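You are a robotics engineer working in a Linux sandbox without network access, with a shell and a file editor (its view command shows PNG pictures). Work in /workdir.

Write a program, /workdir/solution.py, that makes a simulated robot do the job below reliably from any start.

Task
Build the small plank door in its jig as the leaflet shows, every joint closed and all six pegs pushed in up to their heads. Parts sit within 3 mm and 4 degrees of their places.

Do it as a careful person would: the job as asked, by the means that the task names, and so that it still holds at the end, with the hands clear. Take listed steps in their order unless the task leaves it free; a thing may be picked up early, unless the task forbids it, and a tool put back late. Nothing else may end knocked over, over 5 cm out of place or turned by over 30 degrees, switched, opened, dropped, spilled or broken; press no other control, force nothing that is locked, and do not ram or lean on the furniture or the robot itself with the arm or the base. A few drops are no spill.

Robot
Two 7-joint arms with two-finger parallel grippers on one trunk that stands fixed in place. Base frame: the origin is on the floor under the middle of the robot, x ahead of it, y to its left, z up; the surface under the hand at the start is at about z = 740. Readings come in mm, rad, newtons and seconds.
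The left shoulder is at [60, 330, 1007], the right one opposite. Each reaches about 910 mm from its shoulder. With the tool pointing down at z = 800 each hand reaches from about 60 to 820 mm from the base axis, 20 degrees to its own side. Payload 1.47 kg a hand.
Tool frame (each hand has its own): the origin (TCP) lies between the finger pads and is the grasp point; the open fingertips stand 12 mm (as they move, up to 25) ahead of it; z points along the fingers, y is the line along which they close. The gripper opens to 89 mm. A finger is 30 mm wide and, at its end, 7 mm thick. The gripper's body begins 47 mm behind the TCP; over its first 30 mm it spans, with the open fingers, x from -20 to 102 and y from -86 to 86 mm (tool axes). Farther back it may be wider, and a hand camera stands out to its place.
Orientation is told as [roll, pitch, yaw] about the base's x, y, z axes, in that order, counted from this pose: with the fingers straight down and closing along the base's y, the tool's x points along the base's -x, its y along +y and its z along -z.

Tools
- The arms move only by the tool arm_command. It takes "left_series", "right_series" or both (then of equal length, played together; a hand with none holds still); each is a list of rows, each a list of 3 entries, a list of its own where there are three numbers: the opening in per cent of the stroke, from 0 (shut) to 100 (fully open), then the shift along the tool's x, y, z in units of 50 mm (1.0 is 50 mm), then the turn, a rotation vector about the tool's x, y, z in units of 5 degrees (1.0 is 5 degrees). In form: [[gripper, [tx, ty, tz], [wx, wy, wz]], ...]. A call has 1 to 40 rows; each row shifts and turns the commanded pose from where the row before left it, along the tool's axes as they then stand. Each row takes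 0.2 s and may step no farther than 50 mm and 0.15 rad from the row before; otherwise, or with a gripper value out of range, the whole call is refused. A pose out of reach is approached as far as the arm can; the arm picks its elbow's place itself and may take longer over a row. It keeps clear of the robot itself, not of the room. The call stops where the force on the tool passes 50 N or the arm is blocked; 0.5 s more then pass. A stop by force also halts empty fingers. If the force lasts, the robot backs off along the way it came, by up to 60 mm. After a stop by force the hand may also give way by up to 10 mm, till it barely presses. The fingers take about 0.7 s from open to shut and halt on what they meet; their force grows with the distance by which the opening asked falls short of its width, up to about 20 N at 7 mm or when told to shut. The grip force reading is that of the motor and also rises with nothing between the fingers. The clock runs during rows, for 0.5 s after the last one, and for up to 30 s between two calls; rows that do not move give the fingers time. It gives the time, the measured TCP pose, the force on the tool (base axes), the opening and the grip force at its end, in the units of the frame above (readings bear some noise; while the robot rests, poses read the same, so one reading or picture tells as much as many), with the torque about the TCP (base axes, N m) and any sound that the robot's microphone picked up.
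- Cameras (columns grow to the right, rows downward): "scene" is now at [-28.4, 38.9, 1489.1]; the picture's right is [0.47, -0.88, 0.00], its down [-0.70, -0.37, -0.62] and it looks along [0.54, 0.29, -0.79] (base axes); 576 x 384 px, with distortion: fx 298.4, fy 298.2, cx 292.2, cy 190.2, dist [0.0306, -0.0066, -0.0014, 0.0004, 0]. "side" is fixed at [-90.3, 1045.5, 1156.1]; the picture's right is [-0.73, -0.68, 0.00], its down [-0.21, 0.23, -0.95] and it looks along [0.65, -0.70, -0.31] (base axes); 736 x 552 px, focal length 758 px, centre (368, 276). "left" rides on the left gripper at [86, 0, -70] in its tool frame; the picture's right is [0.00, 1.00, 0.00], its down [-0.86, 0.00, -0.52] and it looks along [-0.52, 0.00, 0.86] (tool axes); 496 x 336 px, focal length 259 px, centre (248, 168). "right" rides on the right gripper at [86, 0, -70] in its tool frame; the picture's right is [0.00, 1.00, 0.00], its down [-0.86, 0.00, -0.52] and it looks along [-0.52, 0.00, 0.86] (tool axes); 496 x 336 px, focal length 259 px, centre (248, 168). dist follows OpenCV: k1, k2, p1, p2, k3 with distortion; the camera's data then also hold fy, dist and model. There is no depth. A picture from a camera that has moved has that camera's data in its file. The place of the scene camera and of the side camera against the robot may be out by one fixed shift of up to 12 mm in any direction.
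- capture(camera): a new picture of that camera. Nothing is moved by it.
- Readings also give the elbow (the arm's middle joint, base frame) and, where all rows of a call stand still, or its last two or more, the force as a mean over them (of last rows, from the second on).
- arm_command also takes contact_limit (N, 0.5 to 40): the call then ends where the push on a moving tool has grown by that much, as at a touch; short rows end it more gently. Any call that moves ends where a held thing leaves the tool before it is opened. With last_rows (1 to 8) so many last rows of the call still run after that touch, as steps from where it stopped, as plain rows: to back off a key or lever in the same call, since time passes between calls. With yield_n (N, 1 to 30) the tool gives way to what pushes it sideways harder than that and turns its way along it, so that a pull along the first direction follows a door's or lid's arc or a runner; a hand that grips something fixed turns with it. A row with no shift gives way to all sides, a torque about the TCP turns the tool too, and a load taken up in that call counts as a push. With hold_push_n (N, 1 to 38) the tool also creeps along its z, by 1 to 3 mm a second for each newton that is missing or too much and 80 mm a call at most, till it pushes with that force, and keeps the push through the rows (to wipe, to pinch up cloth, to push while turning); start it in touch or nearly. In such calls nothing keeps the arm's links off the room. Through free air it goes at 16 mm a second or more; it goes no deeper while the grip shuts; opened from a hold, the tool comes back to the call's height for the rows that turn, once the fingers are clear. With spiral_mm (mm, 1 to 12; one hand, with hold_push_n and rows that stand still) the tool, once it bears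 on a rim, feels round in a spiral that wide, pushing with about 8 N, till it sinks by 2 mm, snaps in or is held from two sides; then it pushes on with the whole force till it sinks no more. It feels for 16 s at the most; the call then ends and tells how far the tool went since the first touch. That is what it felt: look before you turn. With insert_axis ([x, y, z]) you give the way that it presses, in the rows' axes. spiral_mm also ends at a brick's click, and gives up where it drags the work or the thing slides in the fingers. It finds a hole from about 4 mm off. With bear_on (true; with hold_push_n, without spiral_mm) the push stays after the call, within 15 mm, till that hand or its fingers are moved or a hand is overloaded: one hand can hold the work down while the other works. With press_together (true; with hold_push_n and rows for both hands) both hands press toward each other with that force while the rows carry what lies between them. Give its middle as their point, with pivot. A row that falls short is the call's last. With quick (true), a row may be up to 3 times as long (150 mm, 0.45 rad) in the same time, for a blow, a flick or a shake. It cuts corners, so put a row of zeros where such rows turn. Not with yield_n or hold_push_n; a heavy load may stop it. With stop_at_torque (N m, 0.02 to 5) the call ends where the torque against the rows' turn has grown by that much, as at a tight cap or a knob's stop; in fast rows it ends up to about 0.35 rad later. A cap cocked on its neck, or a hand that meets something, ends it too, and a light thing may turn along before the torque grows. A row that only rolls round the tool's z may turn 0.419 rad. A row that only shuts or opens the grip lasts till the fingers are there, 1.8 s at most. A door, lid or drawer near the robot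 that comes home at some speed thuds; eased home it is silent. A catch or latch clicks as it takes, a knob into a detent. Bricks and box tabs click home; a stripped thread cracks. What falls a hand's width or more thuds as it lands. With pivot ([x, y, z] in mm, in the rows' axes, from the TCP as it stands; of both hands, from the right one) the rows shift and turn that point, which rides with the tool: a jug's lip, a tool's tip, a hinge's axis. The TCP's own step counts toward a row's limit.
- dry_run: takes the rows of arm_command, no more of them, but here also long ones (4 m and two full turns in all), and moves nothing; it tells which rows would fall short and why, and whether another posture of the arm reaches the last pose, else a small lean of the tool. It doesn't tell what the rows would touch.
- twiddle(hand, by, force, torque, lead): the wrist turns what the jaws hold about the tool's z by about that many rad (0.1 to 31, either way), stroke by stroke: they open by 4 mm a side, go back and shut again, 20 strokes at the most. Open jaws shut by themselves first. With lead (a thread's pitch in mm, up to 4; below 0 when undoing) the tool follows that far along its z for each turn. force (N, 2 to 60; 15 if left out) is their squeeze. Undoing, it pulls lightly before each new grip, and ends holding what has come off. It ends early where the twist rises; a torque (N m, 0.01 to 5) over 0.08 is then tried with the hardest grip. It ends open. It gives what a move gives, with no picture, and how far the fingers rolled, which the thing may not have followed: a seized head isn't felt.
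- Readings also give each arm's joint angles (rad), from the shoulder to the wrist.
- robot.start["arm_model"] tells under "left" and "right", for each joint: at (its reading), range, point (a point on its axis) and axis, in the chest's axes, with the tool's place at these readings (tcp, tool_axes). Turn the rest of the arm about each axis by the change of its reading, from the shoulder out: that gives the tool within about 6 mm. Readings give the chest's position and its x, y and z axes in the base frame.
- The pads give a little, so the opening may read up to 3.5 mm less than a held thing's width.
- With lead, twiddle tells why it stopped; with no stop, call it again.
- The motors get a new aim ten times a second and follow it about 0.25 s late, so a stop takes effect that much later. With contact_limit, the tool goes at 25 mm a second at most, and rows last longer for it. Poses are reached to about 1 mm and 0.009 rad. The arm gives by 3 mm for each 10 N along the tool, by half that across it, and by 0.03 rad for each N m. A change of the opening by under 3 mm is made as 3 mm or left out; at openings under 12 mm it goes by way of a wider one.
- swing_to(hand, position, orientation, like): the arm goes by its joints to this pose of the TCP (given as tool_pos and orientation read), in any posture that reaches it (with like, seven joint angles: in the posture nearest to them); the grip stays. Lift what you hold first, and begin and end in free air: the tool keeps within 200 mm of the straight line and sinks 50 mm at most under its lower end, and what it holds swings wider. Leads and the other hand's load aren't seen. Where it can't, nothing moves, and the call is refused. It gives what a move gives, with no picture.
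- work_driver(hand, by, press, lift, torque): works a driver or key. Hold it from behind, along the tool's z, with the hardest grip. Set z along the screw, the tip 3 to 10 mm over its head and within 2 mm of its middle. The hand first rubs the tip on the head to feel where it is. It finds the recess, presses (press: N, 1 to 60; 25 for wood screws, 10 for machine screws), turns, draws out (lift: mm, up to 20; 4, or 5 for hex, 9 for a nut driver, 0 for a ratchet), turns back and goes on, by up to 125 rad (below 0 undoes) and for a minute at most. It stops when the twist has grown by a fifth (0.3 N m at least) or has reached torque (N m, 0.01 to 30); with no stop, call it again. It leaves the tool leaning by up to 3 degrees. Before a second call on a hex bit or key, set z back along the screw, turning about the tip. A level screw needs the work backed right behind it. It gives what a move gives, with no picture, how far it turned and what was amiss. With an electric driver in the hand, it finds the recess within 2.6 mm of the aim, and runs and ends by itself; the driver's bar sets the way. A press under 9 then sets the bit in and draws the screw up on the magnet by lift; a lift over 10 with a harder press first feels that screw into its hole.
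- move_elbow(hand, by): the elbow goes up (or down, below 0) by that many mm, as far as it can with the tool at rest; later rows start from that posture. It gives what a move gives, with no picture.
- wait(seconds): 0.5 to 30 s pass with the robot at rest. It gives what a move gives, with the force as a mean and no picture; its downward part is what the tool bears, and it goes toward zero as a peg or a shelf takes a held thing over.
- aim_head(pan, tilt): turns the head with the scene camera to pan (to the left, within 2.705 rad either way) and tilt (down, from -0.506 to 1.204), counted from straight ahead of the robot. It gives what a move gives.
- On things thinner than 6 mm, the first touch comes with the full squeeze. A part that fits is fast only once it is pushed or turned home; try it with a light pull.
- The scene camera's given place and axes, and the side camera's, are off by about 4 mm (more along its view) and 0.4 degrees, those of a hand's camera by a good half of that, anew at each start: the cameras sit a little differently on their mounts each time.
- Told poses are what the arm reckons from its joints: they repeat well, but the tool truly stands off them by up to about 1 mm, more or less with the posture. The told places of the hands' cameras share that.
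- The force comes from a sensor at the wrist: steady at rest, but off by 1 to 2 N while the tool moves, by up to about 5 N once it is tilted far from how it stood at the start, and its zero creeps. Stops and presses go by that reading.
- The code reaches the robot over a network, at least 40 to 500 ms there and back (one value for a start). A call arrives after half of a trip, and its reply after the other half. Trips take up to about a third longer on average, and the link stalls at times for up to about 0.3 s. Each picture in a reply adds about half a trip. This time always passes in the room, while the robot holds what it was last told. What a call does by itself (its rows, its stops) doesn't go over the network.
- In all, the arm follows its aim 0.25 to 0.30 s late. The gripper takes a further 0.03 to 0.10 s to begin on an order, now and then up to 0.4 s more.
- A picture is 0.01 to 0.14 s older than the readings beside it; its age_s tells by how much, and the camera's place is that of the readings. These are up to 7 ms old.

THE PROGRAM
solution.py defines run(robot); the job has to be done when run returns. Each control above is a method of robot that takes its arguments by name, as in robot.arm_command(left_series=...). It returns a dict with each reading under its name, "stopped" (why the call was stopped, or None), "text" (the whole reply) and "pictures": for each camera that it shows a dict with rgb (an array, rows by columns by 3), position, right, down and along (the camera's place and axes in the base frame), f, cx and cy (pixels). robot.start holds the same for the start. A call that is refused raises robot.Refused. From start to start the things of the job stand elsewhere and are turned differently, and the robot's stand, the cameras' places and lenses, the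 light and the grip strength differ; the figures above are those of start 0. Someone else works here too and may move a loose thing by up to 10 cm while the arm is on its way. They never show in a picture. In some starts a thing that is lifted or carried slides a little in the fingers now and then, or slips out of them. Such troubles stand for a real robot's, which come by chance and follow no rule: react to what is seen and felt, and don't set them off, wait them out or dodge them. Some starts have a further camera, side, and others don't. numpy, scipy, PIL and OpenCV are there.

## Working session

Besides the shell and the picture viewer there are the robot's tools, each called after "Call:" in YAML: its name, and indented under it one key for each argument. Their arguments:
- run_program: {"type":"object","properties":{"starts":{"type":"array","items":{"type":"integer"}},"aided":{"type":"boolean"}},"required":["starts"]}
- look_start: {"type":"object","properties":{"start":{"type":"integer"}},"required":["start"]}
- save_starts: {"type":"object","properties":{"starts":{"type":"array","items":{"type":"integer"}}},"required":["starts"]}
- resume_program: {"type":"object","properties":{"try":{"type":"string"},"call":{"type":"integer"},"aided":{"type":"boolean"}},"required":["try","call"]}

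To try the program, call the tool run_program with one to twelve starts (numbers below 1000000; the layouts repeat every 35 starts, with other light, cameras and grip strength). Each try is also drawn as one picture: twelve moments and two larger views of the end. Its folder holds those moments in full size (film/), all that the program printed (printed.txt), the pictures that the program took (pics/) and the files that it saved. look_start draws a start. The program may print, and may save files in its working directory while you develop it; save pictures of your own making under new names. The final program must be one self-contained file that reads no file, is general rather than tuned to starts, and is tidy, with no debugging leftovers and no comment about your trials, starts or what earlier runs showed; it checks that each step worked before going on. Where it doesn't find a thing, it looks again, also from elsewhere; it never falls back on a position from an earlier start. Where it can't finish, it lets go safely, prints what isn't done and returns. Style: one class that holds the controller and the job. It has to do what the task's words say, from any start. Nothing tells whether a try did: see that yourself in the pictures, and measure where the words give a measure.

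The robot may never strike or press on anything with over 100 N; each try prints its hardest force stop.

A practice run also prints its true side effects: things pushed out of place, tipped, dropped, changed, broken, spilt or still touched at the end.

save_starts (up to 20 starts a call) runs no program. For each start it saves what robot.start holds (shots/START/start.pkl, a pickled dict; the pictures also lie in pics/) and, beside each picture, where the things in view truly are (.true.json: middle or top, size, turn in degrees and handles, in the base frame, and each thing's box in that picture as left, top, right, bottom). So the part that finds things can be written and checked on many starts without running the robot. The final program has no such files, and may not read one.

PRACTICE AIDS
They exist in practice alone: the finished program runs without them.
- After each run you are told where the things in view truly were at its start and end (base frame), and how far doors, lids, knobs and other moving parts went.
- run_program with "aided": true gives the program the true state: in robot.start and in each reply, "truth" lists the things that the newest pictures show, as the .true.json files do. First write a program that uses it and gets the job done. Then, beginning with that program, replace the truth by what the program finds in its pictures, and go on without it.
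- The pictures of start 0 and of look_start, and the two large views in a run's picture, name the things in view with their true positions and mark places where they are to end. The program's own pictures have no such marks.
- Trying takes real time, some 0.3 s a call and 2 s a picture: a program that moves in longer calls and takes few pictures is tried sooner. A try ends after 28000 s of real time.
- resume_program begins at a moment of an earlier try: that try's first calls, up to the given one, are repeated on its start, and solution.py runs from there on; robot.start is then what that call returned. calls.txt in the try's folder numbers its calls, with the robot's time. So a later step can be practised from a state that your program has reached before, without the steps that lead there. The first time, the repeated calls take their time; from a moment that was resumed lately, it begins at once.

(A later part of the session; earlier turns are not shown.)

```bash
cd /workdir; ls; ls dev; cat conf.json dev/conf.json 2>/dev/null; cat dev/build.sh; ls runs | tail -20
```

```text
dev
dump.py
mont.py
pics
runs
shots
solution.py
start0
view
base0.py
build.sh
c1.py
c2.py
conf.json
dbg.py
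e1.py
e2.py
e3.py
ed.py
final.py
fitdims.py
lg.sh
meas.py
meas2.py
off.py
offb.py
p1.py
p2.py
p2b.py
p3.py
p3_017.py
p3b.py
p4.py
p4_015.py
p4_017.py
p4_old.py
r1.py
r2.py
r3.py
sh2.py
show.py
sm.py
t1.py
t10.py
t11.py
t12.py
t13.py
t14.py
t15.py
t16.py
t17.py
t18.py
t19.py
t2.py
t3.py
t4.py
t5.py
t6.py
t7.py
t8.py
t9.py
{"limit":2900,"text":1}
cd /workdir/dev; cat p1.py p3.py p3b.py p2.py p2b.py dbg.py p4.py ${1:-r2.py} > ../solution.py; python3 -c "import sys; sys.path.insert(0,'..'); import solution"
015_start2
015_start20
015_start24
015_start26
015_start27
015_start6
015_start9
016_start14
016_start20
016_start24
017_start0
017_start14
017_start2
017_start20
017_start21
017_start24
017_start26
017_start27
017_start4
017_start9
```

```bash
cd /workdir; cat dev/p4.py
```

```text
# ---------------------------------------------------------------- the job

TABLE = 740.0
WALL = 370.0                        # how far the hand may go past the jig
REACH = 640.0                       # from shoulder to wrist
FAR = 760.0                         # beyond this no hand can pinch along x without leaning
OVERSHOOT = 22.0                    # pushes aim this far past their goal, as the door leans back in the jig
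PATIENCE = 12                       # attempts without progress before giving up
FRAME = ["stile", "stile", "middle rail", "end rail", "end rail"]
FINE = np.array((0.7, 0.7, 0.7, 0.008, 0.008, 0.008))       # the doubt about a pose that was seen well
IN_HOLE = np.array((4, 0.5, 0.3, 0.4, 0.004, 0.004))        # and about a peg in a hole
PROBES = np.array([(0, 0), (2, 0), (-2, 0), (0, 2.5), (0, -2.5), (2.5, 3), (-2.5, -3), (-2.5, 3), (2.5, -3),
                   (4.5, 0), (-4.5, 0), (0, 6), (0, -6)])


def pick_pose(part):
    """The part's pose once the fingers have squared it: a peg turns freely, a far board tips forward in its slot."""
    if part.solid.name == "board" and part.pose[0, 3] > FAR and abs(part.pose[0, 0]) > 0.99:
        foot = shift(part.pose[:3, 3] - 25 * Z)
        return foot @ turn(-0.07 * Y) @ inverse(foot) @ part.pose
    return upright(part.pose) if part.solid.name == "peg" else part.pose


def make_place(pose, flips, gates=(), kind=None, anchors=(), axis=-Z, slide=0, give=0, force=4, price=0):
    """Where a part can go: it enters along the axis and has to find an opening at each gate's distance.

    The part may slide the last of its way by itself, and the place may give way under the push.
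    """
    return Record(pose=pose, flips=flips, gates=gates, depth=max(gates, default=0), kind=kind, anchors=anchors,
                  axis=axis, slide=slide, give=give, force=force, price=price, part=None, flip=None)


class DoorBuilder:
    """Moves the arms, keeps track of the things on the bench and puts the door together.

    A step that doesn't work raises RuntimeError; the hand is then emptied and the step begun anew.
    """

    def __init__(self, robot):
        self.robot, self.solids, self.random = robot, make_solids(), np.random.default_rng(0)
        self.hands = [Record(name=name, arm=make_arm(robot.start, name), mount=MOUNT, opening=OPEN)
                      for name in ("left", "right")]
        self.hand, self.held, self.grip, self.errand = self.hands[1], None, None, None
        self.things, self.lost, self.steps, self.table, self.jig = [], [], [], TABLE, None
        self.read(robot.start)
        for hand in self.hands:
            hand.aim = hand.pose

    # ------------------------------------------------------------ moving

    def read(self, reply):
        for hand in self.hands:
            hand.pose = shift(reply[hand.name + "_tool_pos"])
            hand.pose[:3, :3] = Rotation.from_euler("xyz", reply[hand.name + "_orientation"]).as_matrix()
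            hand.pose = hand.pose @ DOWN
            hand.angles, hand.width = np.array(reply[hand.name + "_joint angles"]), reply[hand.name + "_grip_width"]
            FORCE(hand, reply)
        if self.held:
            self.held.pose = self.hand.pose @ self.grip
            if self.hand.width < 3:
                part, self.held, self.hand.aim = self.held, None, self.hand.pose
                self.forget(part)
                raise RuntimeError(f"the {part.solid.name} slipped out")

    def follow(self, path, **options):
        """Sends the hand along the poses; tells whether nothing stopped it."""
        hand = self.hand
        for first in range(0, len(path), 38):
            poses = [hand.aim, *path[first:first + 38]] + path[-1:] * (first + 38 >= len(path))
            reply = self.robot.arm_command(**{hand.name + "_series": make_rows(poses, hand.opening)}, **options)
            self.read(reply)
            miss = offset(hand.pose, poses[-1])
            LOG("   move", poses[-1][:3, 3], "miss", miss * (1, 1, 1, 57, 57, 57), "F", hand.force, hand.torque, hand.width, options or "", (reply["stopped"] or "")[:60], hand.angles)
            if reply["stopped"] or norm(miss[:3]) > 6 or norm(miss[3:]) > 0.06:
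                hand.aim = hand.pose
                return False
            lag = FINE * (1 if options or len(path) < 4 else 3)     # a greater miss means that the robot aims elsewhere
            hand.aim = nudge(hand.pose, np.clip(miss, -lag, lag))
        return True

    def in_reach(self, path):
        """Asks the robot whether the arm can follow the poses from where it stands."""
        poses = [self.hand.aim, *path[::-(len(path) // 40 + 1)][::-1]]
        reply = self.robot.dry_run(**{self.hand.name + "_series": make_rows(poses, self.hand.opening)})
        if "short" in reply["text"]: LOG("  DRY", len(poses), reply["text"][20:], path[-1][:3, 3], self.hand.angles)
        return "short" not in reply["text"]

    def feel(self, goal, force, step=4.5):
        """Goes slowly toward the goal till it meets that force; tells whether it got there."""
        return self.follow(between(self.hand.aim, goal, step=step), contact_limit=force)

    def open_to(self, width):
        self.hand.opening = width
        self.follow([self.hand.aim] * 2)

    def load(self):
        return self.held and (self.held.solid, self.grip)

    def obstacles(self, ignored=None, spot=None, radius=260):
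        """Points on everything but the held and the ignored thing; given a spot, those over and around it."""
        cloud = np.vstack([np.zeros((1, 3))] + [apply(t.pose, t.solid.cloud) for t in self.things
                                                if t is not ignored and t is not self.held])
        if spot is not None:
            height = cloud[:, 2] - spot[2]
            cloud = cloud[(norm((cloud - spot)[:, :2], axis=1) < radius + height) & (height > -130)]
        return cloud

    def clearance(self, pose, width, cloud, load=None, most=30):
        """Room between the hand, with its load of solid and grip, and the table, the wall or the points."""
        floor, wall = (self.table, self.jig.pose[0, 3] + WALL) if self.jig else (self.table + 265, np.inf)
        room = min(-hand_extent(pose, width, -Z) - floor, wall - hand_extent(pose, width, X),
                   hand_room(pose, width, cloud, most))
        if load:
            solid, grip = load
            room = min(room, -depth_in(solid, apply(inverse(pose @ grip), cloud)).max(),
                       apply(pose @ grip, solid.cloud)[:, 2].min() - floor)
        return room

    def lifted(self, pose, rise):
        """The pose raised, and drawn toward the shoulder as far as the arm's reach demands."""
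        pose = shift(Z * rise) @ pose
        inward = unit((self.hand.arm.points[0] - pose[:3, 3]) * (X + Y))
        for _ in range(int(rise) // 20):
            pose = shift(inward * 10 * (stretch(self.hand.arm, pose) > REACH - 25)) @ pose
        return pose

    def route(self, start, goal, width, cloud, load=None, long_way=False):
        """The lowest path from start to goal that passes over everything."""
        for rise in (0, 40, 80, 130, 190, 260):
            corners = [self.lifted(pose, max(start[2, 3], goal[2, 3]) + rise - pose[2, 3]) for pose in (start, goal)]
            across = between(*corners, long_way)
            if all(self.clearance(pose, width, cloud, load) > 22 for pose in across):
                up, down = between(start, corners[0]), between(corners[1], goal)
                if all(self.clearance(pose, width, cloud, load) > 5 for pose in up[1:] + down):
                    return up + up[-1:] + across + across[-1:] + down
        return None

    def rehearse(self, angles, path, cloud):
        """For rows of joint angles: the ease with which the arm follows the path, below 0 where it can't."""
        arm, tree = self.hand.arm, cKDTree(np.r_[cloud[:1], cloud[cloud[:, 2] > self.table + 60]])
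        ease, alive = np.ones(len(angles)), np.arange(len(angles))
        posts = [(0, 0), arm.points[0, :2] * (1, -1)]       # the trunk and the other shoulder
        for pose in path:
            state = arm_follow(arm, angles, pose, 3)
            elbow, wrist = state.points[:, 3], state.points[:, 5]
            forearm = wrist + (elbow - wrist) * np.linspace(0, 0.8, 5)[:, None, None]
            ease[alive] = np.min([
                ease[alive], (2 - state.miss) / 1.5, (2.95 - state.angles[:, 3]) / 0.3,
                (np.minimum(state.angles - arm.limits[0], arm.limits[1] - state.angles).min(1) - 0.06) / 0.35,
                (np.linalg.svd(state.jacobian, compute_uv=False)[:, -1] - 0.022) / 0.12,
                (norm(forearm[:, :, None, :2] - posts, axis=3).min((0, 2)) - 175) / 40,
                (norm(elbow[:, :2], axis=1) - 225) / 40, (elbow[:, 2] - self.table - 150) / 80,
                (tree.query(forearm, distance_upper_bound=100)[0].min(0) - 68) / 25,
                (wrist[:, 2] - self.table - 98) / 25], axis=0)
            angles, alive = state.angles[ease[alive] > 0], alive[ease[alive] > 0]
            if not len(alive):
                break
        return ease

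    def hub(self, pose):
        """A pose high in free air on the way to this one, where the arm can change its posture."""
        shoulder = self.hand.arm.points[0] * (X + Y)
        outward = unit(pose[:3, 3] * (X + Y) - shoulder + 60 * X)
        height = self.table + 390 + (0.6 * self.held.solid.high.max() if self.held else 0)
        return placed(pose, shoulder + 400 * outward + 200 * pose[:3, 2] * (X + Y) + Z * height)

    def postures(self, goal, onward, width, cloud, load=None):
        """The way from the goal's hub, and the ease and joint angles there for following it and going on."""
        hub, arm = self.hub(goal), self.hand.arm
        way = self.route(hub, goal, width, cloud, load)
        if way is None:
            return None, []
        ahead = -heading(hub[:3, 3] - arm.points[0])
        seeds = [(ahead + 0.9 * swivel, 0.2 + 0.4 * abs(swivel), -swivel, 1.8, twist, 1.0, roll)
                 for swivel in np.linspace(-1.6, 1.6, 9) for twist in (-1.6, 0, 1.6) for roll in (-1.6, 1.6)]
        angles = wrap(arm_follow(arm, np.array(seeds), hub, 20).angles)
        ease = self.rehearse(angles, [hub, *way, *onward], cloud)
        order = np.argsort(0.03 * norm(angles - self.hand.angles, axis=1) - ease)
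        return way, [(ease[i], angles[i]) for i in order if ease[i] > 0]

    def ways(self, goal, onward, width):
        """Paths to the goal that also suit the path onward; before it offers the later ones, the arm swings."""
        hand, cloud, load, awkward = self.hand, self.obstacles(), self.load(), []
        for long_way in (False, True):
            if path := self.route(hand.aim, goal, max(width, hand.width), cloud, load, long_way):
                ease = self.rehearse(hand.angles[None], [*path, *onward], cloud)[0]
                if ease > (0 if load else 0.7 if onward else 0.3):
                    yield path
                elif ease > 0:
                    awkward.append((ease, path))
        way, postures = self.postures(goal, onward, width, cloud, load)
        yield from (path for ease, path in awkward if all(ease > other - 0.1 for other, _ in postures))
        yield from (way for _, angles in postures[:9:3] if self.swing(self.hub(goal), angles))

    def travel(self, goal, onward=(), width=None):
        """Goes to the goal, with empty fingers at that opening; tells whether there is a way."""
        hand = self.hand
        width = hand.width if self.held or width is None else width
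        for way in self.ways(goal, onward, width):
            if self.in_reach([*way, *onward]):
                hand.opening = hand.opening if self.held else width
                if not self.follow(way):
                    raise RuntimeError("the arm didn't get to its goal")
                return True
        return False

    def swing(self, pose, angles, splits=2):
        """Changes the arm's posture high above the bench, in smaller steps if need be."""
        hand, hub, cloud = self.hand, self.hub(self.hand.aim), self.obstacles()
        if norm(offset(hand.aim, hub)) > 5:
            unwound = np.clip(hand.angles[6], -2, 2) - hand.angles[6]
            hub = hub @ turn(hand.arm.axes[6] @ hand.arm.tool[:3, :3] * unwound)
            way = between(hand.aim, hub)
            if any(self.clearance(p, hand.width, cloud, self.load()) < 22 for p in way):
                way = self.route(hand.aim, hub, hand.width, cloud, self.load())
            self.follow(way or between(hand.aim, shift(0, 0, 60) @ hand.aim))
        if hand.pose[2, 3] < hub[2, 3] - 70:
            raise RuntimeError("the arm didn't get up into free air")
        try:
            orientation = Rotation.from_matrix((pose @ DOWN)[:3, :3]).as_euler("xyz")
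            self.read(self.robot.swing_to(hand=hand.name, position=list(pose[:3, 3]),
                                          orientation=list(orientation), like=list(angles)))
        except self.robot.Refused:
            LOG("   REFUSED", hand.angles, angles)
            middle = (hand.angles + angles)[None] / 2
            stop = self.hub(placed(arm_frames(hand.arm, middle)[0][0], (hub[:3, 3] + pose[:3, 3]) / 2))
            middle = arm_follow(hand.arm, middle, stop, 10).angles[0]
            return splits > 0 and self.swing(stop, middle, splits - 1) and self.swing(pose, angles, splits - 1)
        LOG("   swing", angles, hand.angles)
        hand.aim = pose if norm(offset(hand.pose, pose)) < 3 else hand.pose
        return np.abs(hand.angles - angles).max() < 0.5 and norm(offset(hand.pose, pose) * (1, 1, 1, 300, 300, 300)) < 9

    def rise(self):
        """Lifts the hand till it is clear of everything, even if it opens."""
        hand, cloud = self.hand, self.obstacles()
        width = hand.width if self.held else OPEN
        for height in range(0, 300, 15):
            goal = shift(Z * height) @ hand.aim
            if min(self.clearance(goal, w, cloud, self.load()) for w in np.linspace(hand.width, width, 3)) > 12:
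                break
        if height:
            self.feel(goal, 15)

    def park(self):
        """Takes the hand up and out to its own side."""
        side = np.sign(self.hand.arm.points[0, 1])
        if not self.travel(tool_pose([280, 520 * side, self.table + 370], Z * 0.9 * side)):
            raise RuntimeError("the arm found no way to its rest")

    def switch_to(self, hand):
        if hand is not self.hand:
            self.park()
            self.hand = hand

    # ------------------------------------------------------------ looking

    def snap(self):
        hand = self.hand
        picture = self.robot.capture(camera=hand.name)["pictures"][hand.name]
        KEEP(self, picture)
        return make_view(picture, hand.pose, hand.mount, hand.width)

    def look(self, target, slant, height, yaw=None):
        """Views the target from the given height, slanting from straight down as near as the arm allows."""
< truncated lines 265-688 >
..., shift(0, 0, 50) @ stops[-1]]) for pose in between(a, b)]
                if all(map(free, path)) and self.postures(stops[0], path, width, cloud)[1]:
                    yield Record(part=part, width=width, stops=stops, path=path, end=corners[-1])
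                    break

    def plan_drag(self, part, places):
        return next((plan for plan in islice(self.drags(part), 8) if self.leads_on(part, plan.end, places)), None)

    # ------------------------------------------------------------ handling

    def take(self, plan):
        """Picks the part up as planned."""
        hand, part, take = self.hand, plan.part, plan.take
        part.tries += 1
        if not (self.travel(plan.above, plan.path, max(take.opening, 70))
                or self.travel(plan.above, plan.path[:6], take.opening)):
            raise RuntimeError("there is no way to the " + part.solid.name)
        self.confirm(part)
        self.open_to(take.opening)
        if not self.feel(pick_pose(part) @ take.hold, 8):
            raise RuntimeError("the fingers met something beside the " + part.solid.name)
        self.confirm(part)
        miss = offset(pick_pose(part) @ take.hold, hand.pose)
        self.open_to(0)
        if not -5 < hand.width - take.width < 4:
            self.open_to(take.opening)
            raise RuntimeError(f"the fingers didn't get the {part.solid.name}")
        self.held, self.errand, self.grip = part, plan, inverse(nudge(take.hold, miss * (1, 0, 1, 0, 1, 0)))
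        if not all(self.feel(goal, 25) for goal in [shift(step) @ hand.aim for step in plan.steps if step.any()]):
            raise RuntimeError(f"the {part.solid.name} didn't come free")

    def check_grip(self):
        """Looks how the held part sits in the fingers; gives the view."""
        view, across, peg = self.snap(), np.abs(self.grip[1, :3]) > 0.7, self.held.solid.name == "peg"
        spread = np.r_[np.where(across, 0.5, 1 if peg else 2), np.where(across, 0.06 if peg else 0.03, 0.008)]
        doubts = [turn(across * angle) for angle in (0, -0.1, 0.1)[:1 + 2 * peg]]
        edge_on = self.hand.width < 10
        if not edge_on and not self.track(self.held, [view], spread, doubts, 12, 3.5):
            raise RuntimeError(f"the {self.held.solid.name} isn't in the fingers as it should be")
        self.grip = inverse(self.hand.pose) @ self.held.pose
        return view

    def deliver(self, plan):
        """Takes the held part to its place, feels it in and lets go."""
        hand, part, place, aside = self.hand, plan.part, plan.place, np.zeros(3)
        sideways = np.array([np.cross(self.jig.pose[:3, 1], place.axis), self.jig.pose[:3, 1]])

        def at(level):
            return shift(aside - place.axis * level) @ self.goal(place) @ plan.flip @ inverse(self.grip)

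        def level_now():
            return (self.goal(place)[:3, 3] - part.pose[:3, 3]) @ place.axis

        self.check_grip()
        if not self.travel(self.approach(at(0), place), between(at(place.depth + 6), at(plan.short))):
            raise RuntimeError(f"there is no way to the place of the {part.solid.name}")
        self.check_grip()
        self.feel(at(place.depth + 6), 5)
        for gate, end in zip(place.gates, [*np.add(place.gates[1:], 6), plan.short + 4 - place.give / 2]):
            for probe in aside + PROBES @ sideways:
                view, aside = self.check_grip(), probe
                for other, _ in place.anchors:
                    self.track(other.part, [view], FINE, least=60)
                self.feel(at(max(level_now() - 2, gate + 4)), 8)
                entered = self.feel(at(gate - 7), 5, 1) or level_now() < gate - 4
                if entered and part.solid.name == "stile":
                    self.check_grip()
                    entered = self.misfit(part, place)[1] < gate - 3
                LOG("  probe", gate, probe, entered, "level %.1f" % level_now())
                if entered and (self.feel(at(end), place.force, 2.5) or level_now() < max(end + 5, gate - 30)):
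                    break
                self.feel(shift(-place.axis * max(gate + 6 - level_now(), 6)) @ hand.aim, 25)
            else:
                raise RuntimeError(f"the {part.solid.name} doesn't enter its place")
        self.feel(at(plan.short or -OVERSHOOT), place.force, 1)
        LOG("  home level %.1f short %d" % (level_now(), plan.short))
        if place.give:
            self.follow(between(hand.aim, at(max(level_now() + place.give, -1.5)), step=1))
        self.let_go(plan.take.opening, -place.axis * (place.depth - plan.short + 35))
        part.pose = self.goal(place) @ plan.flip

    def let_go(self, opening, retreat):
        """Opens the fingers and draws them off the part."""
        hand, self.held = self.hand, None
        self.open_to(opening)
        if abs(unit(retreat) @ hand.aim[:3, 1]) > 0.3:
            retreat = -60 * hand.aim[:3, 2]
        self.feel(shift(retreat) @ hand.aim, 15)
        self.rise()

    def put_back(self):
        """Lays the held part down where it was taken or, with no way there, where the hand is."""
        plan, part = self.errand, self.held
        if plan.place.axis[2] > -0.5:
            self.feel(shift(-40 * plan.place.axis) @ self.hand.aim, 25)
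        self.rise()
        any(self.travel(shift(Z * up) @ plan.out[1]) for up in (0, 60))
        height = -hand_extent(self.hand.aim, plan.take.opening, -Z) - self.table
        self.feel(shift(Z * (2 - height)) @ self.hand.aim, 10, 2.5)
        self.held = None
        self.open_to(plan.take.width + 5)
        self.let_go(plan.take.opening, 50 * Z)
        for other, _ in plan.place.anchors if part.tries > 1 else ():
            self.secure(other.part, other)

    def recover(self):
        """After a setback: gets the hand empty and clear."""
        for _ in range(3):
            with suppress(RuntimeError, self.robot.Refused):
                return self.put_back() if self.held else self.rise()
        if self.held:
            self.let_go(self.errand.take.opening, 50 * Z)

    def inspect(self, part, place):
        """Looks at a part in the door and at those that it joins."""
        slant, height = (0.6, 0.8 if place.kind == "end rail" else 0.4), 170 + 0.4 * part.solid.high.max()
        views = [view for s in SIDES for view in self.look(part.pose[:3, 3], np.multiply(slant, (1, s)), height)]
        for other, _ in place.anchors:
            self.track(other.part, views, 2 * FINE, least=60)
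        outward, peg = -place.axis @ part.pose[:3, :3], place.kind == "peg"
        doubts = [shift(outward * level) @ roll for level in np.arange(0, place.depth, 5)
                  for roll in (ROLLS if peg else ROLLS[:1])]
        part.pose = self.goal(place) @ self.misfit(part, place)[2]
        if not self.track(part, views, 1.5 * IN_HOLE if peg else 3 * FINE, doubts):
            self.forget(part)
            raise RuntimeError(f"the {part.solid.name} isn't in its place")
        self.check_groove(part, views)
        LOG("  inspect", part.solid.name, offset(self.goal(place), part.pose @ self.misfit(part, place)[2]) * (1, 1, 1, 57, 57, 57), np.array(self.misfit(part, place)[:2]))

    def press(self, part, place):
        """Pushes a part home with the tips of the shut fingers; gives how far short they stopped."""
        hand, goal = self.hand, self.goal(place)
        _, gap, flip = self.misfit(part, place)
        raised = np.clip((part.pose @ flip)[2, 1] * 50, -0.7, 0.7) * part.solid.high[1] * (place.kind == "stile")
        spot = apply(goal, Y * raised) - place.axis * (np.abs(place.axis @ goal[:3, :3]) @ part.solid.high)
        cloud = self.obstacles(part, spot)
        poses = [self.jig.pose @ tool_pose((0, 0, 0), np.radians(a))
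                 for a in product((0, -15, 15), (0, -20, -35, -50), (-90, 90, 0, 180))]
        for pose in sorted(poses, key=lambda p: round(-p[:3, 2] @ place.axis + abs(p[:3, 1] @ place.axis), 2)):
            pose = touching(pose, 0, place.axis, spot)
            near, far = (shift(-place.axis * (gap + d)) @ pose for d in (6, 35))
            if stretch(hand.arm, pose) < REACH and self.clearance(pose, 0, cloud) > 2 and (
                    self.travel(far, between(far, pose), 0)):
                self.feel(near, 8)
                self.feel(shift(place.axis * OVERSHOOT) @ pose, place.force * (1 + gap / (gap + 3)), 1)
                short = (pose[:3, 3] - hand.pose[:3, 3]) @ place.axis
                LOG("  pressed", short)
                self.follow(between(hand.aim, near, step=1.5) + between(near, far, step=10))
                self.rise()
                return short
        return gap

    def secure(self, part, place):
        """Checks that the part is home, pressing it if not, and only then counts it as built in."""
        part.place = place.part = None
        felt = np.inf
        for slack in (1.5, 2.2, 2.8):
            self.inspect(part, place)
            beside, gap, flip = self.misfit(part, place)
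            if beside > 7:
                break
            if gap < slack + 2 * (place.kind == "board") or abs(felt) < 1.5 and gap < 5 and place.kind != "peg":
                part.place, place.part, place.flip = place, part, flip
                return
            felt = self.press(part, place)
        raise RuntimeError(f"the {part.solid.name} doesn't sit right")

    def carry(self, plan):
        LOG("PLAN", DESC(plan))
        self.take(plan)
        self.deliver(plan)

    def drag(self, plan):
        """Slides a part over the bench with two fingertips pressed on its top."""
        hand, part = self.hand, plan.part
        part.tries += 1
        LOG("PUSH", part.solid.name, part.pose[:3, 3], [s[:3, 3] for s in plan.stops], np.degrees(tool_angles(plan.stops[0])), np.degrees(tool_angles(plan.stops[-1])))
        if not self.travel(plan.stops[0], plan.path, plan.width):
            raise RuntimeError("there is no way to the " + part.solid.name)
        self.confirm(part)
        if not self.feel(shift(0, 0, 6) @ plan.stops[1], 5) or self.feel(shift(0, 0, -7) @ plan.stops[1], 4, 1):
            raise RuntimeError("the fingers didn't land on the " + part.solid.name)
        for stop in plan.stops[2:]:
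            self.follow([hand.aim] * 3 + between(hand.aim, stop, step=9), hold_push_n=4)
        part.pose = plan.end
        self.follow(between(hand.aim, shift(0, 0, 50) @ hand.aim))

    def set_aside(self, part, places=()):
        """Moves a part to a handier spot on its way to the places, by any means; tells whether there is one."""
        left, right = self.hands
        means = [(self.detour, self.carry), (self.plan_drag, self.drag)][::-1 if part.tries % 4 == 3 else 1]
        for hand in (left, right):
            self.hand = hand
            found = next(((act, plan) for planner, act in means if (plan := planner(part, places))), None)
            self.hand = left
            if found and hand is right:
                self.switch_to(right)
                if right.mount is MOUNT:
                    views = self.circle(self.all_of("rack")[0].pose[:3, 3] - 60 * X, 300)
                    right.mount = calibrate(right.mount, views, [t for t in self.things if t.solid.wooden], False)
                    LOG("right mount", offset(MOUNT, right.mount) * (1, 1, 1, 1e3, 1e3, 1e3))
                self.examine(part)
                found = next(((act, plan) for planner, act in means if (plan := planner(part, places))), found)
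            if found:
                act, plan = found
                act(plan)
                return True
        return False

    def candidates(self, places):
        """The loose parts for these places: far rails before the door bars the way, and a stile the right way up."""
        parts = [t for t in self.loose() if t.solid.name in [place.kind for place in places]]
        if places[0].kind == "stile":
            return sorted(parts, key=lambda t: -t.pose[2, 2] * places[0].flips[0][2, 2])[:1]
        return sorted(parts, key=lambda t: (t.tries // 3, t.pose[0, 3] * (-1 if "rail" in t.solid.name else 1)))

    def advance(self, places):
        """Fills one of the places, or makes that easier by moving a part."""
        self.search(places)
        parts, blockers = self.candidates(places), [self.blockers(place) for place in places]
        for part, place in product(parts, places):
            if place.kind == part.solid.name and max(self.misfit(part, place)[:2]) < 4 and not part.tries:
                part.tries += 1
                return self.secure(part, place)
        for part in parts:
            free = [p for p, b in zip(places, blockers) if p.kind == part.solid.name and all(t is part for t in b)]
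            if free and self.way_out(part):
                self.examine(part)
                if plan := self.plan(part, free):
                    self.carry(plan)
                    return self.secure(part, plan.place)
                LOG("PLAN none", part.solid.name, part.pose[:3, 3])
                if self.set_aside(part, free):
                    return None
        stuck = sum(blockers, []) or parts
        nearness = [(depth_among(stuck, apply(t.pose, t.solid.cloud)).max(), t) for t in self.loose()]
        for depth, part in sorted(nearness, key=lambda n: 30 * n[1].tries - n[0]):
            if depth > -60:
                self.examine(part)
                if self.set_aside(part):
                    return None
        raise RuntimeError("no part can be taken")

    def open_places(self):
        """The empty places of the first step that has any."""
        return next(filter(None, ([place for place in step if not place.part] for step in self.steps)), [])

    def proceed(self):
        """Does the next piece of work; tells whether the door is then finished and checked."""
        self.switch_to(self.hands[0])
        if not self.steps:
            self.survey()
        elif self.open_places():
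            self.advance(self.open_places())
        else:
            for place in self.steps[-2] + self.steps[-1]:
                self.secure(place.part, place)
            return True
        return False

    def build(self):
        RESUME(self)
        patience, most, trouble = 2, -1, None
        while patience:
            CHECKPOINT(self)
            try:
                if self.proceed():
                    break
            except (RuntimeError, self.robot.Refused) as error:
                LOG("SETBACK", error)
                trouble = error
                self.recover()
            built = sum(bool(place.part) for step in self.steps for place in step) if self.steps else -1
            patience, most = (PATIENCE, built) if built > most else (patience - 1, most)
        with suppress(RuntimeError, self.robot.Refused):
            self.park()
        if not patience:
            missing = [place.kind for step in self.steps for place in step if not place.part]
            print(f"Not done: {', '.join(missing) or 'the door'} ({trouble})")
```

```bash
cd /workdir; sed -n 262,480p dev/p4.py
```

```text
    def look(self, target, slant, height, yaw=None):
        """Views the target from the given height, slanting from straight down as near as the arm allows."""
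        hand, cloud = self.hand, self.obstacles()
        sight = unit(hand.mount[:3, :3] @ (0, -0.18, 1))
        outward = unit((target - hand.arm.points[0]) * (X + Y))
        yaw = tool_angles(hand.aim)[2] if yaw is None else yaw
        choices = product(np.arange(-0.8, 1.7, 0.1), np.linspace(-3, 3, 13), (1, 1.4))
        attempts = 12
        for extra, spin, scale in sorted(choices, key=lambda c: abs(c[0]) + 0.12 * abs(c[1]) + c[2]):
            direction = unit(np.array([*slant, -1]) + extra * outward)
            pose = tool_pose((0, 0, 0), Z * (yaw + spin))
            pose = turn(lean(pose[:3, :3] @ sight, direction)) @ pose
            pose = shift(target + scale * height * direction / direction[2] - (pose @ hand.mount)[:3, 3]) @ pose
            if attempts and 230 < stretch(hand.arm, pose) < REACH - 30 and pose[2, 2] < -0.5 and pose[0, 3] > 190 and (
                    self.clearance(pose, OPEN, cloud) > 25):
                attempts -= 1
                if self.travel(pose, width=OPEN):
                    return [self.snap()]
        return []

    def sweep(self, rows, columns):
        """Views of a grid of spots on the bench, each from another side than its neighbours."""
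        views = []
        for i, x in enumerate(rows):
            for j, y in enumerate(columns[::(-1) ** i]):
                slant = (0.1 * i + 0.22 * (-1) ** j, 0.25 * (-1) ** i)
                views += self.look(np.array([x, y, self.table]), slant, 410, (-0.9, -1.8, -3.1, -3.6)[i % 4])
        return views

    def circle(self, spot, height):
        """Views of a spot on the bench and of what lies around it, from all sides."""
        ring = [turn(Z * angle)[:2, 0] for angle in (np.arange(7) + self.random.random()) * 0.9]
        return [view for r in ring for view in self.look(np.r_[spot[:2] + 40 * r, self.table], -0.3 * r, height)]

    def discover(self, names, views, hints=()):
        """Adds things of these kinds as far as the views show them; gives the kinds still missing."""
        lines, missing = space_lines(views, self.table - 8, self.table + 180), []
        for name in names:
            solid = self.solids[name]
            if name == "peg":
                fit = find_peg(solid, views, self.things, self.table)
            elif name == "leaflet" and self.things:
                behind = (lines - self.things[0].pose[:3, 3] > (60, -300, -99)).all((1, 2))
                fit = find(solid, lines[behind], views, self.things, self.table)
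            else:
                fit = find(solid, lines, views, self.things, self.table)
            score, pose = max(fit, best_fit(solid, hints, views, self.things, 3 * FINE), key=lambda f: f[0])
            LOG("  find", name, "%.2f %.2f" % (fit[0], score), None if pose is None else pose[:3, 3])
            if score > (0.25 if solid.fixed else 0.5):
                self.add(name, pose @ FLIPS[3] if solid.fixed and pose[0, 0] < 0 else pose)
            else:
                missing.append(name)
        return missing

    def add(self, name, pose):
        self.things.append(Record(solid=self.solids[name], pose=pose, place=None, tries=0, evidence=0))

    def all_of(self, name):
        return [t for t in self.things if t.solid.name == name]

    def loose(self):
        return [t for t in self.things if not t.solid.fixed and not t.place]

    def survey(self):
        """Finds the fixtures and the parts, and fits the camera's seat to them."""
        hand, views, fixtures = self.hand, [], ["jig", "stand", "peg block", "peg block"]
        for x, y in ((0, 0), (-70, -90)):
            views += self.sweep(x + np.arange(370, 900, 160), y + np.arange(-60, 800, 210))
            for names in (fixtures, [*fixtures, "full rack", "leaflet", *FRAME]):
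                self.things = []
                missing = self.discover(names, views)
                hand.mount = calibrate(hand.mount, views, [t for t in self.things if t.solid.wooden])
            LOG("missing", missing, "mount", offset(MOUNT, hand.mount) * (1, 1, 1, 1e3, 1e3, 1e3))
            if set(missing) <= set(FRAME):
                break
        if set(missing) & {"jig", "peg block", "full rack"}:
            raise RuntimeError("not found: " + ", ".join(missing))
        SAVE(self, "things.pkl")
        self.unpack()
        self.lost = [Record(name=name, pose=self.jig.pose, searches=1) for name in missing]

    def unpack(self):
        """Takes the jig as the base of the door, and notes the boards in their rack and the pegs in their blocks."""
        self.jig = self.all_of("jig")[0]
        self.jig.pose = shift(self.jig.pose[:3, 3]) @ turn(Z * heading(self.jig.pose[:, 0]))
        self.table, self.steps = self.jig.pose[2, 3], self.leaflet()
        for rack in self.all_of("full rack"):
            rack.solid = self.solids["rack"]
            for slot in BOARD_SLOTS:
                self.add("board", rack.pose @ shift(slot))
        for holder, slot in product(self.all_of("peg block"), PEG_SLOTS):
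            self.add("peg", holder.pose @ shift(slot))

    def track(self, thing, views, spread, doubts=FLIPS[:1], least=20, scatter=1):
        """Brings the thing's pose up to date; tells whether it is there, if the views show enough of that place."""
        others = [t for t in self.things if t is not thing]
        seen = sum(len(visible_edges(view, thing, others)) for view in views)
        if seen < least:
            LOG("  track", thing.solid.name, "unseen", seen)
            return True
        full = seen / (seen + 10)
        fits = [best_fit(thing.solid, [thing.pose @ d], views, others, spread, (6, 4, 2.5, 1.5)) for d in doubts]
        if max(f[0] for f in fits) < 0.6 * full:
            starts = [nudge(thing.pose, step) for step in self.random.normal(size=(24, 6)) * spread * scatter]
            score, pose = best_fit(thing.solid, starts, views, others, spread * scatter, (12, 8, 4, 2.5, 1.5), thing.pose)
            fits.append((score - 0.07, pose))
        score, pose = max(fits, key=lambda f: f[0])
        enough = full * (0.5 if len(views) > 1 else 0.35 if thing is self.held else 0.45)
        LOG("  track" if score > enough else "  FAILTRACK", thing.solid.name, seen, np.array([f[0] for f in fits]), pose[:3, 3], offset(thing.pose, pose) * (1, 1, 1, 57, 57, 57))
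        if score > enough:
            thing.pose = pose
        return score > enough

    def confirm(self, part):
        """Makes sure that the part under the hand is still there."""
        if not self.track(part, [self.snap()], FINE * (0.5 if part.solid.name == "peg" else 1)):
            raise RuntimeError(f"the {part.solid.name} isn't where it was")

    def forget(self, thing):
        self.things = [t for t in self.things if t is not thing]
        self.lost.append(Record(name=thing.solid.name, pose=thing.pose, searches=0))

    def check_groove(self, part, views):
        """Turns an end rail's pose round if the evidence so far has its groove on the other side."""
        if part.solid.name == "end rail":
            part.evidence = 0.7 * part.evidence + groove_contrast(part, views, self.things)
        if part.evidence < 0:
            LOG("  groove flipped")
            part.pose, part.evidence = part.pose @ FLIPS[1], -part.evidence
            self.track(part, views, 3 * FINE)

    def examine(self, part):
        """Looks closely at a loose part from both of its sides, and at its neighbours."""
        size, spot, length = part.solid.high.max(), part.pose[:3, 3], part.pose[:3, np.argmax(part.solid.high)]
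        side = unit(np.cross(Z, length) + 0.05 * part.pose[:3, 1])[:2] * (0.85 if "rail" in part.solid.name else 0.5)
        ahead = 0.45 * length[:2] * (part.solid.name == "peg")
        views = [view for s in SIDES for view in self.look(spot, ahead + s * side, 130 + 0.7 * size)]
        for thing in self.loose():
            if norm(apply(thing.pose, thing.solid.cloud) - spot, axis=1).min() < 20 + 1.2 * size:
                stored = depth_among(self.all_of("peg block"), thing.pose[None, :3, 3]) > 0
                spread = IN_HOLE if stored else spread_of(thing.solid)
                if not self.track(thing, views, spread, thing.solid.doubts, 20 if thing is part else 180):
                    self.forget(thing)
        if not any(t is part for t in self.things):
            raise RuntimeError(f"the {part.solid.name} isn't where it was")
        self.check_groove(part, views)

    def search(self, places):
        """Looks for what is lost, near where it was and all over the bench; again if the places wait for it."""
        waiting = {place.kind for place in places} - {t.solid.name for t in self.loose()}
        for entry in list(self.lost):
            hints = [entry.pose] + [self.goal(p) @ flip for p in places if p.kind == entry.name for flip in p.flips]
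            for _ in range(2 if entry.name in waiting | {"stile"} else 2 - entry.searches):
                x, y = self.jig.pose[:2, 3] + self.random.uniform(-30, 30, 2)
                if entry.searches % 2:
                    views = self.sweep(x + np.arange(-200, 200, 130), y + np.arange(-340, 600, 180))
                else:
                    views = self.circle(entry.pose[:3, 3], 280 + 0.5 * self.solids[entry.name].high.max())
                entry.searches += 1
                if not self.discover([entry.name], views, hints):
                    self.lost = [other for other in self.lost if other is not entry]
                    break

    # ------------------------------------------------------------ planning

    def leaflet(self):
        """The places in the door, step by step."""
        def place(kind, origin, flips, gates, anchors=(), axis=-Z, force=12, **more):
            return make_place(self.jig.pose @ shift(origin), [FLIPS[f] for f in flips], gates, kind, anchors,
                              self.jig.pose[:3, :3] @ axis, force=force, **more)

        lower = place("stile", (0, 0, 50), (0, 3), (24,))
        rails = [place("end rail" if y else "middle rail", (0, y, 130), flips, (39,), [(lower, (0, y, 20))])
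                 for y, flips in zip(JOINTS, ((0, 2), (0, 1, 2, 3), (1, 3)))]
        boards = [[place("board", (0, 85 * s, z), (0, 1, 2, 3), (262 - z, 223 - z),
                         [(rails[1], (0, 20 * s, 60)), (rails[1 + s], (0, -15 * s, 60))], slide=min(195 - z, 80))
                   for s in SIDES] for z in (96, 162)]
        upper = place("stile", (0, 0, 210), (1, 2), (39,), [(rail, (0, 0, 99)) for rail in rails])
        pegs = [place("peg", (-3, y, z + up), (0,), (30,), [(stile, (-11, y, up))], X, **more)
                for stile, z, up, more in ((lower, 50, -3, dict(slide=12)), (upper, 210, 3, dict(force=8, give=15, price=5)))
                for y in JOINTS]
        return [[lower], rails, *boards, [upper], pegs]

    def goal(self, place):
        """The place's pose, corrected by where the parts that make it up really stand."""
        anchors = [(other, point) for other, point in place.anchors if other.part]
        if not anchors:
            return place.pose
        wanted = np.array([apply(other.pose, point) for other, point in anchors])
        errors = np.array([apply(other.part.pose @ other.flip, point) for other, point in anchors]) - wanted
        arms = wanted - wanted.mean(0)
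        twist = np.cross(arms, errors)[:, 2].sum() / (np.square(arms).sum() + 1)
        return shift(errors.mean(0)) @ place.pose @ turn(Z * twist)

    def misfit(self, part, place):
        """How far the part's corners stand beside the place and short of it, and which way round it is."""
        corners, goal, fits = block(*zip(part.solid.low, part.solid.high)), self.goal(place), []
        for flip in place.flips:
            errors = apply(goal @ flip, corners) - apply(pick_pose(part), corners)
            fits.append((norm(np.cross(errors, place.axis), axis=1).max(), (errors @ place.axis).max(), flip))
        return min(fits, key=lambda fit: fit[0])

    def options(self, part, places):
        """Every hold on the part that is in reach both where it lies and at one of the places, best first."""
        arm, pose, families, rows = self.hand.arm, pick_pose(part), [], [np.empty((0, 3))]
        ends = [(place, flip, self.goal(place) @ flip) for place in places for flip in place.flips]
        for grip in part.solid.grips:
            holds = np.tile(grip.tool, (len(grip.origins), 1, 1))
            holds[:, :3, 3] = grip.origins
            picks = pose @ holds
            if not len(picks) or picks[0, 2, 2] > -0.2:
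                continue
            heights = picks[:, 2, 3] - picks[0, 2, 3] - hand_extent(picks[0], grip.width, -Z) - self.table
            usable, takes = (heights > 1.5) & (stretch(arm, picks) < REACH), {}
            for place, flip, goal in ends:
                homes = goal @ holds
                if homes[0, 2, 2] > 0.05 or homes[0, :3, 2] @ place.axis < -0.05:
                    continue
```

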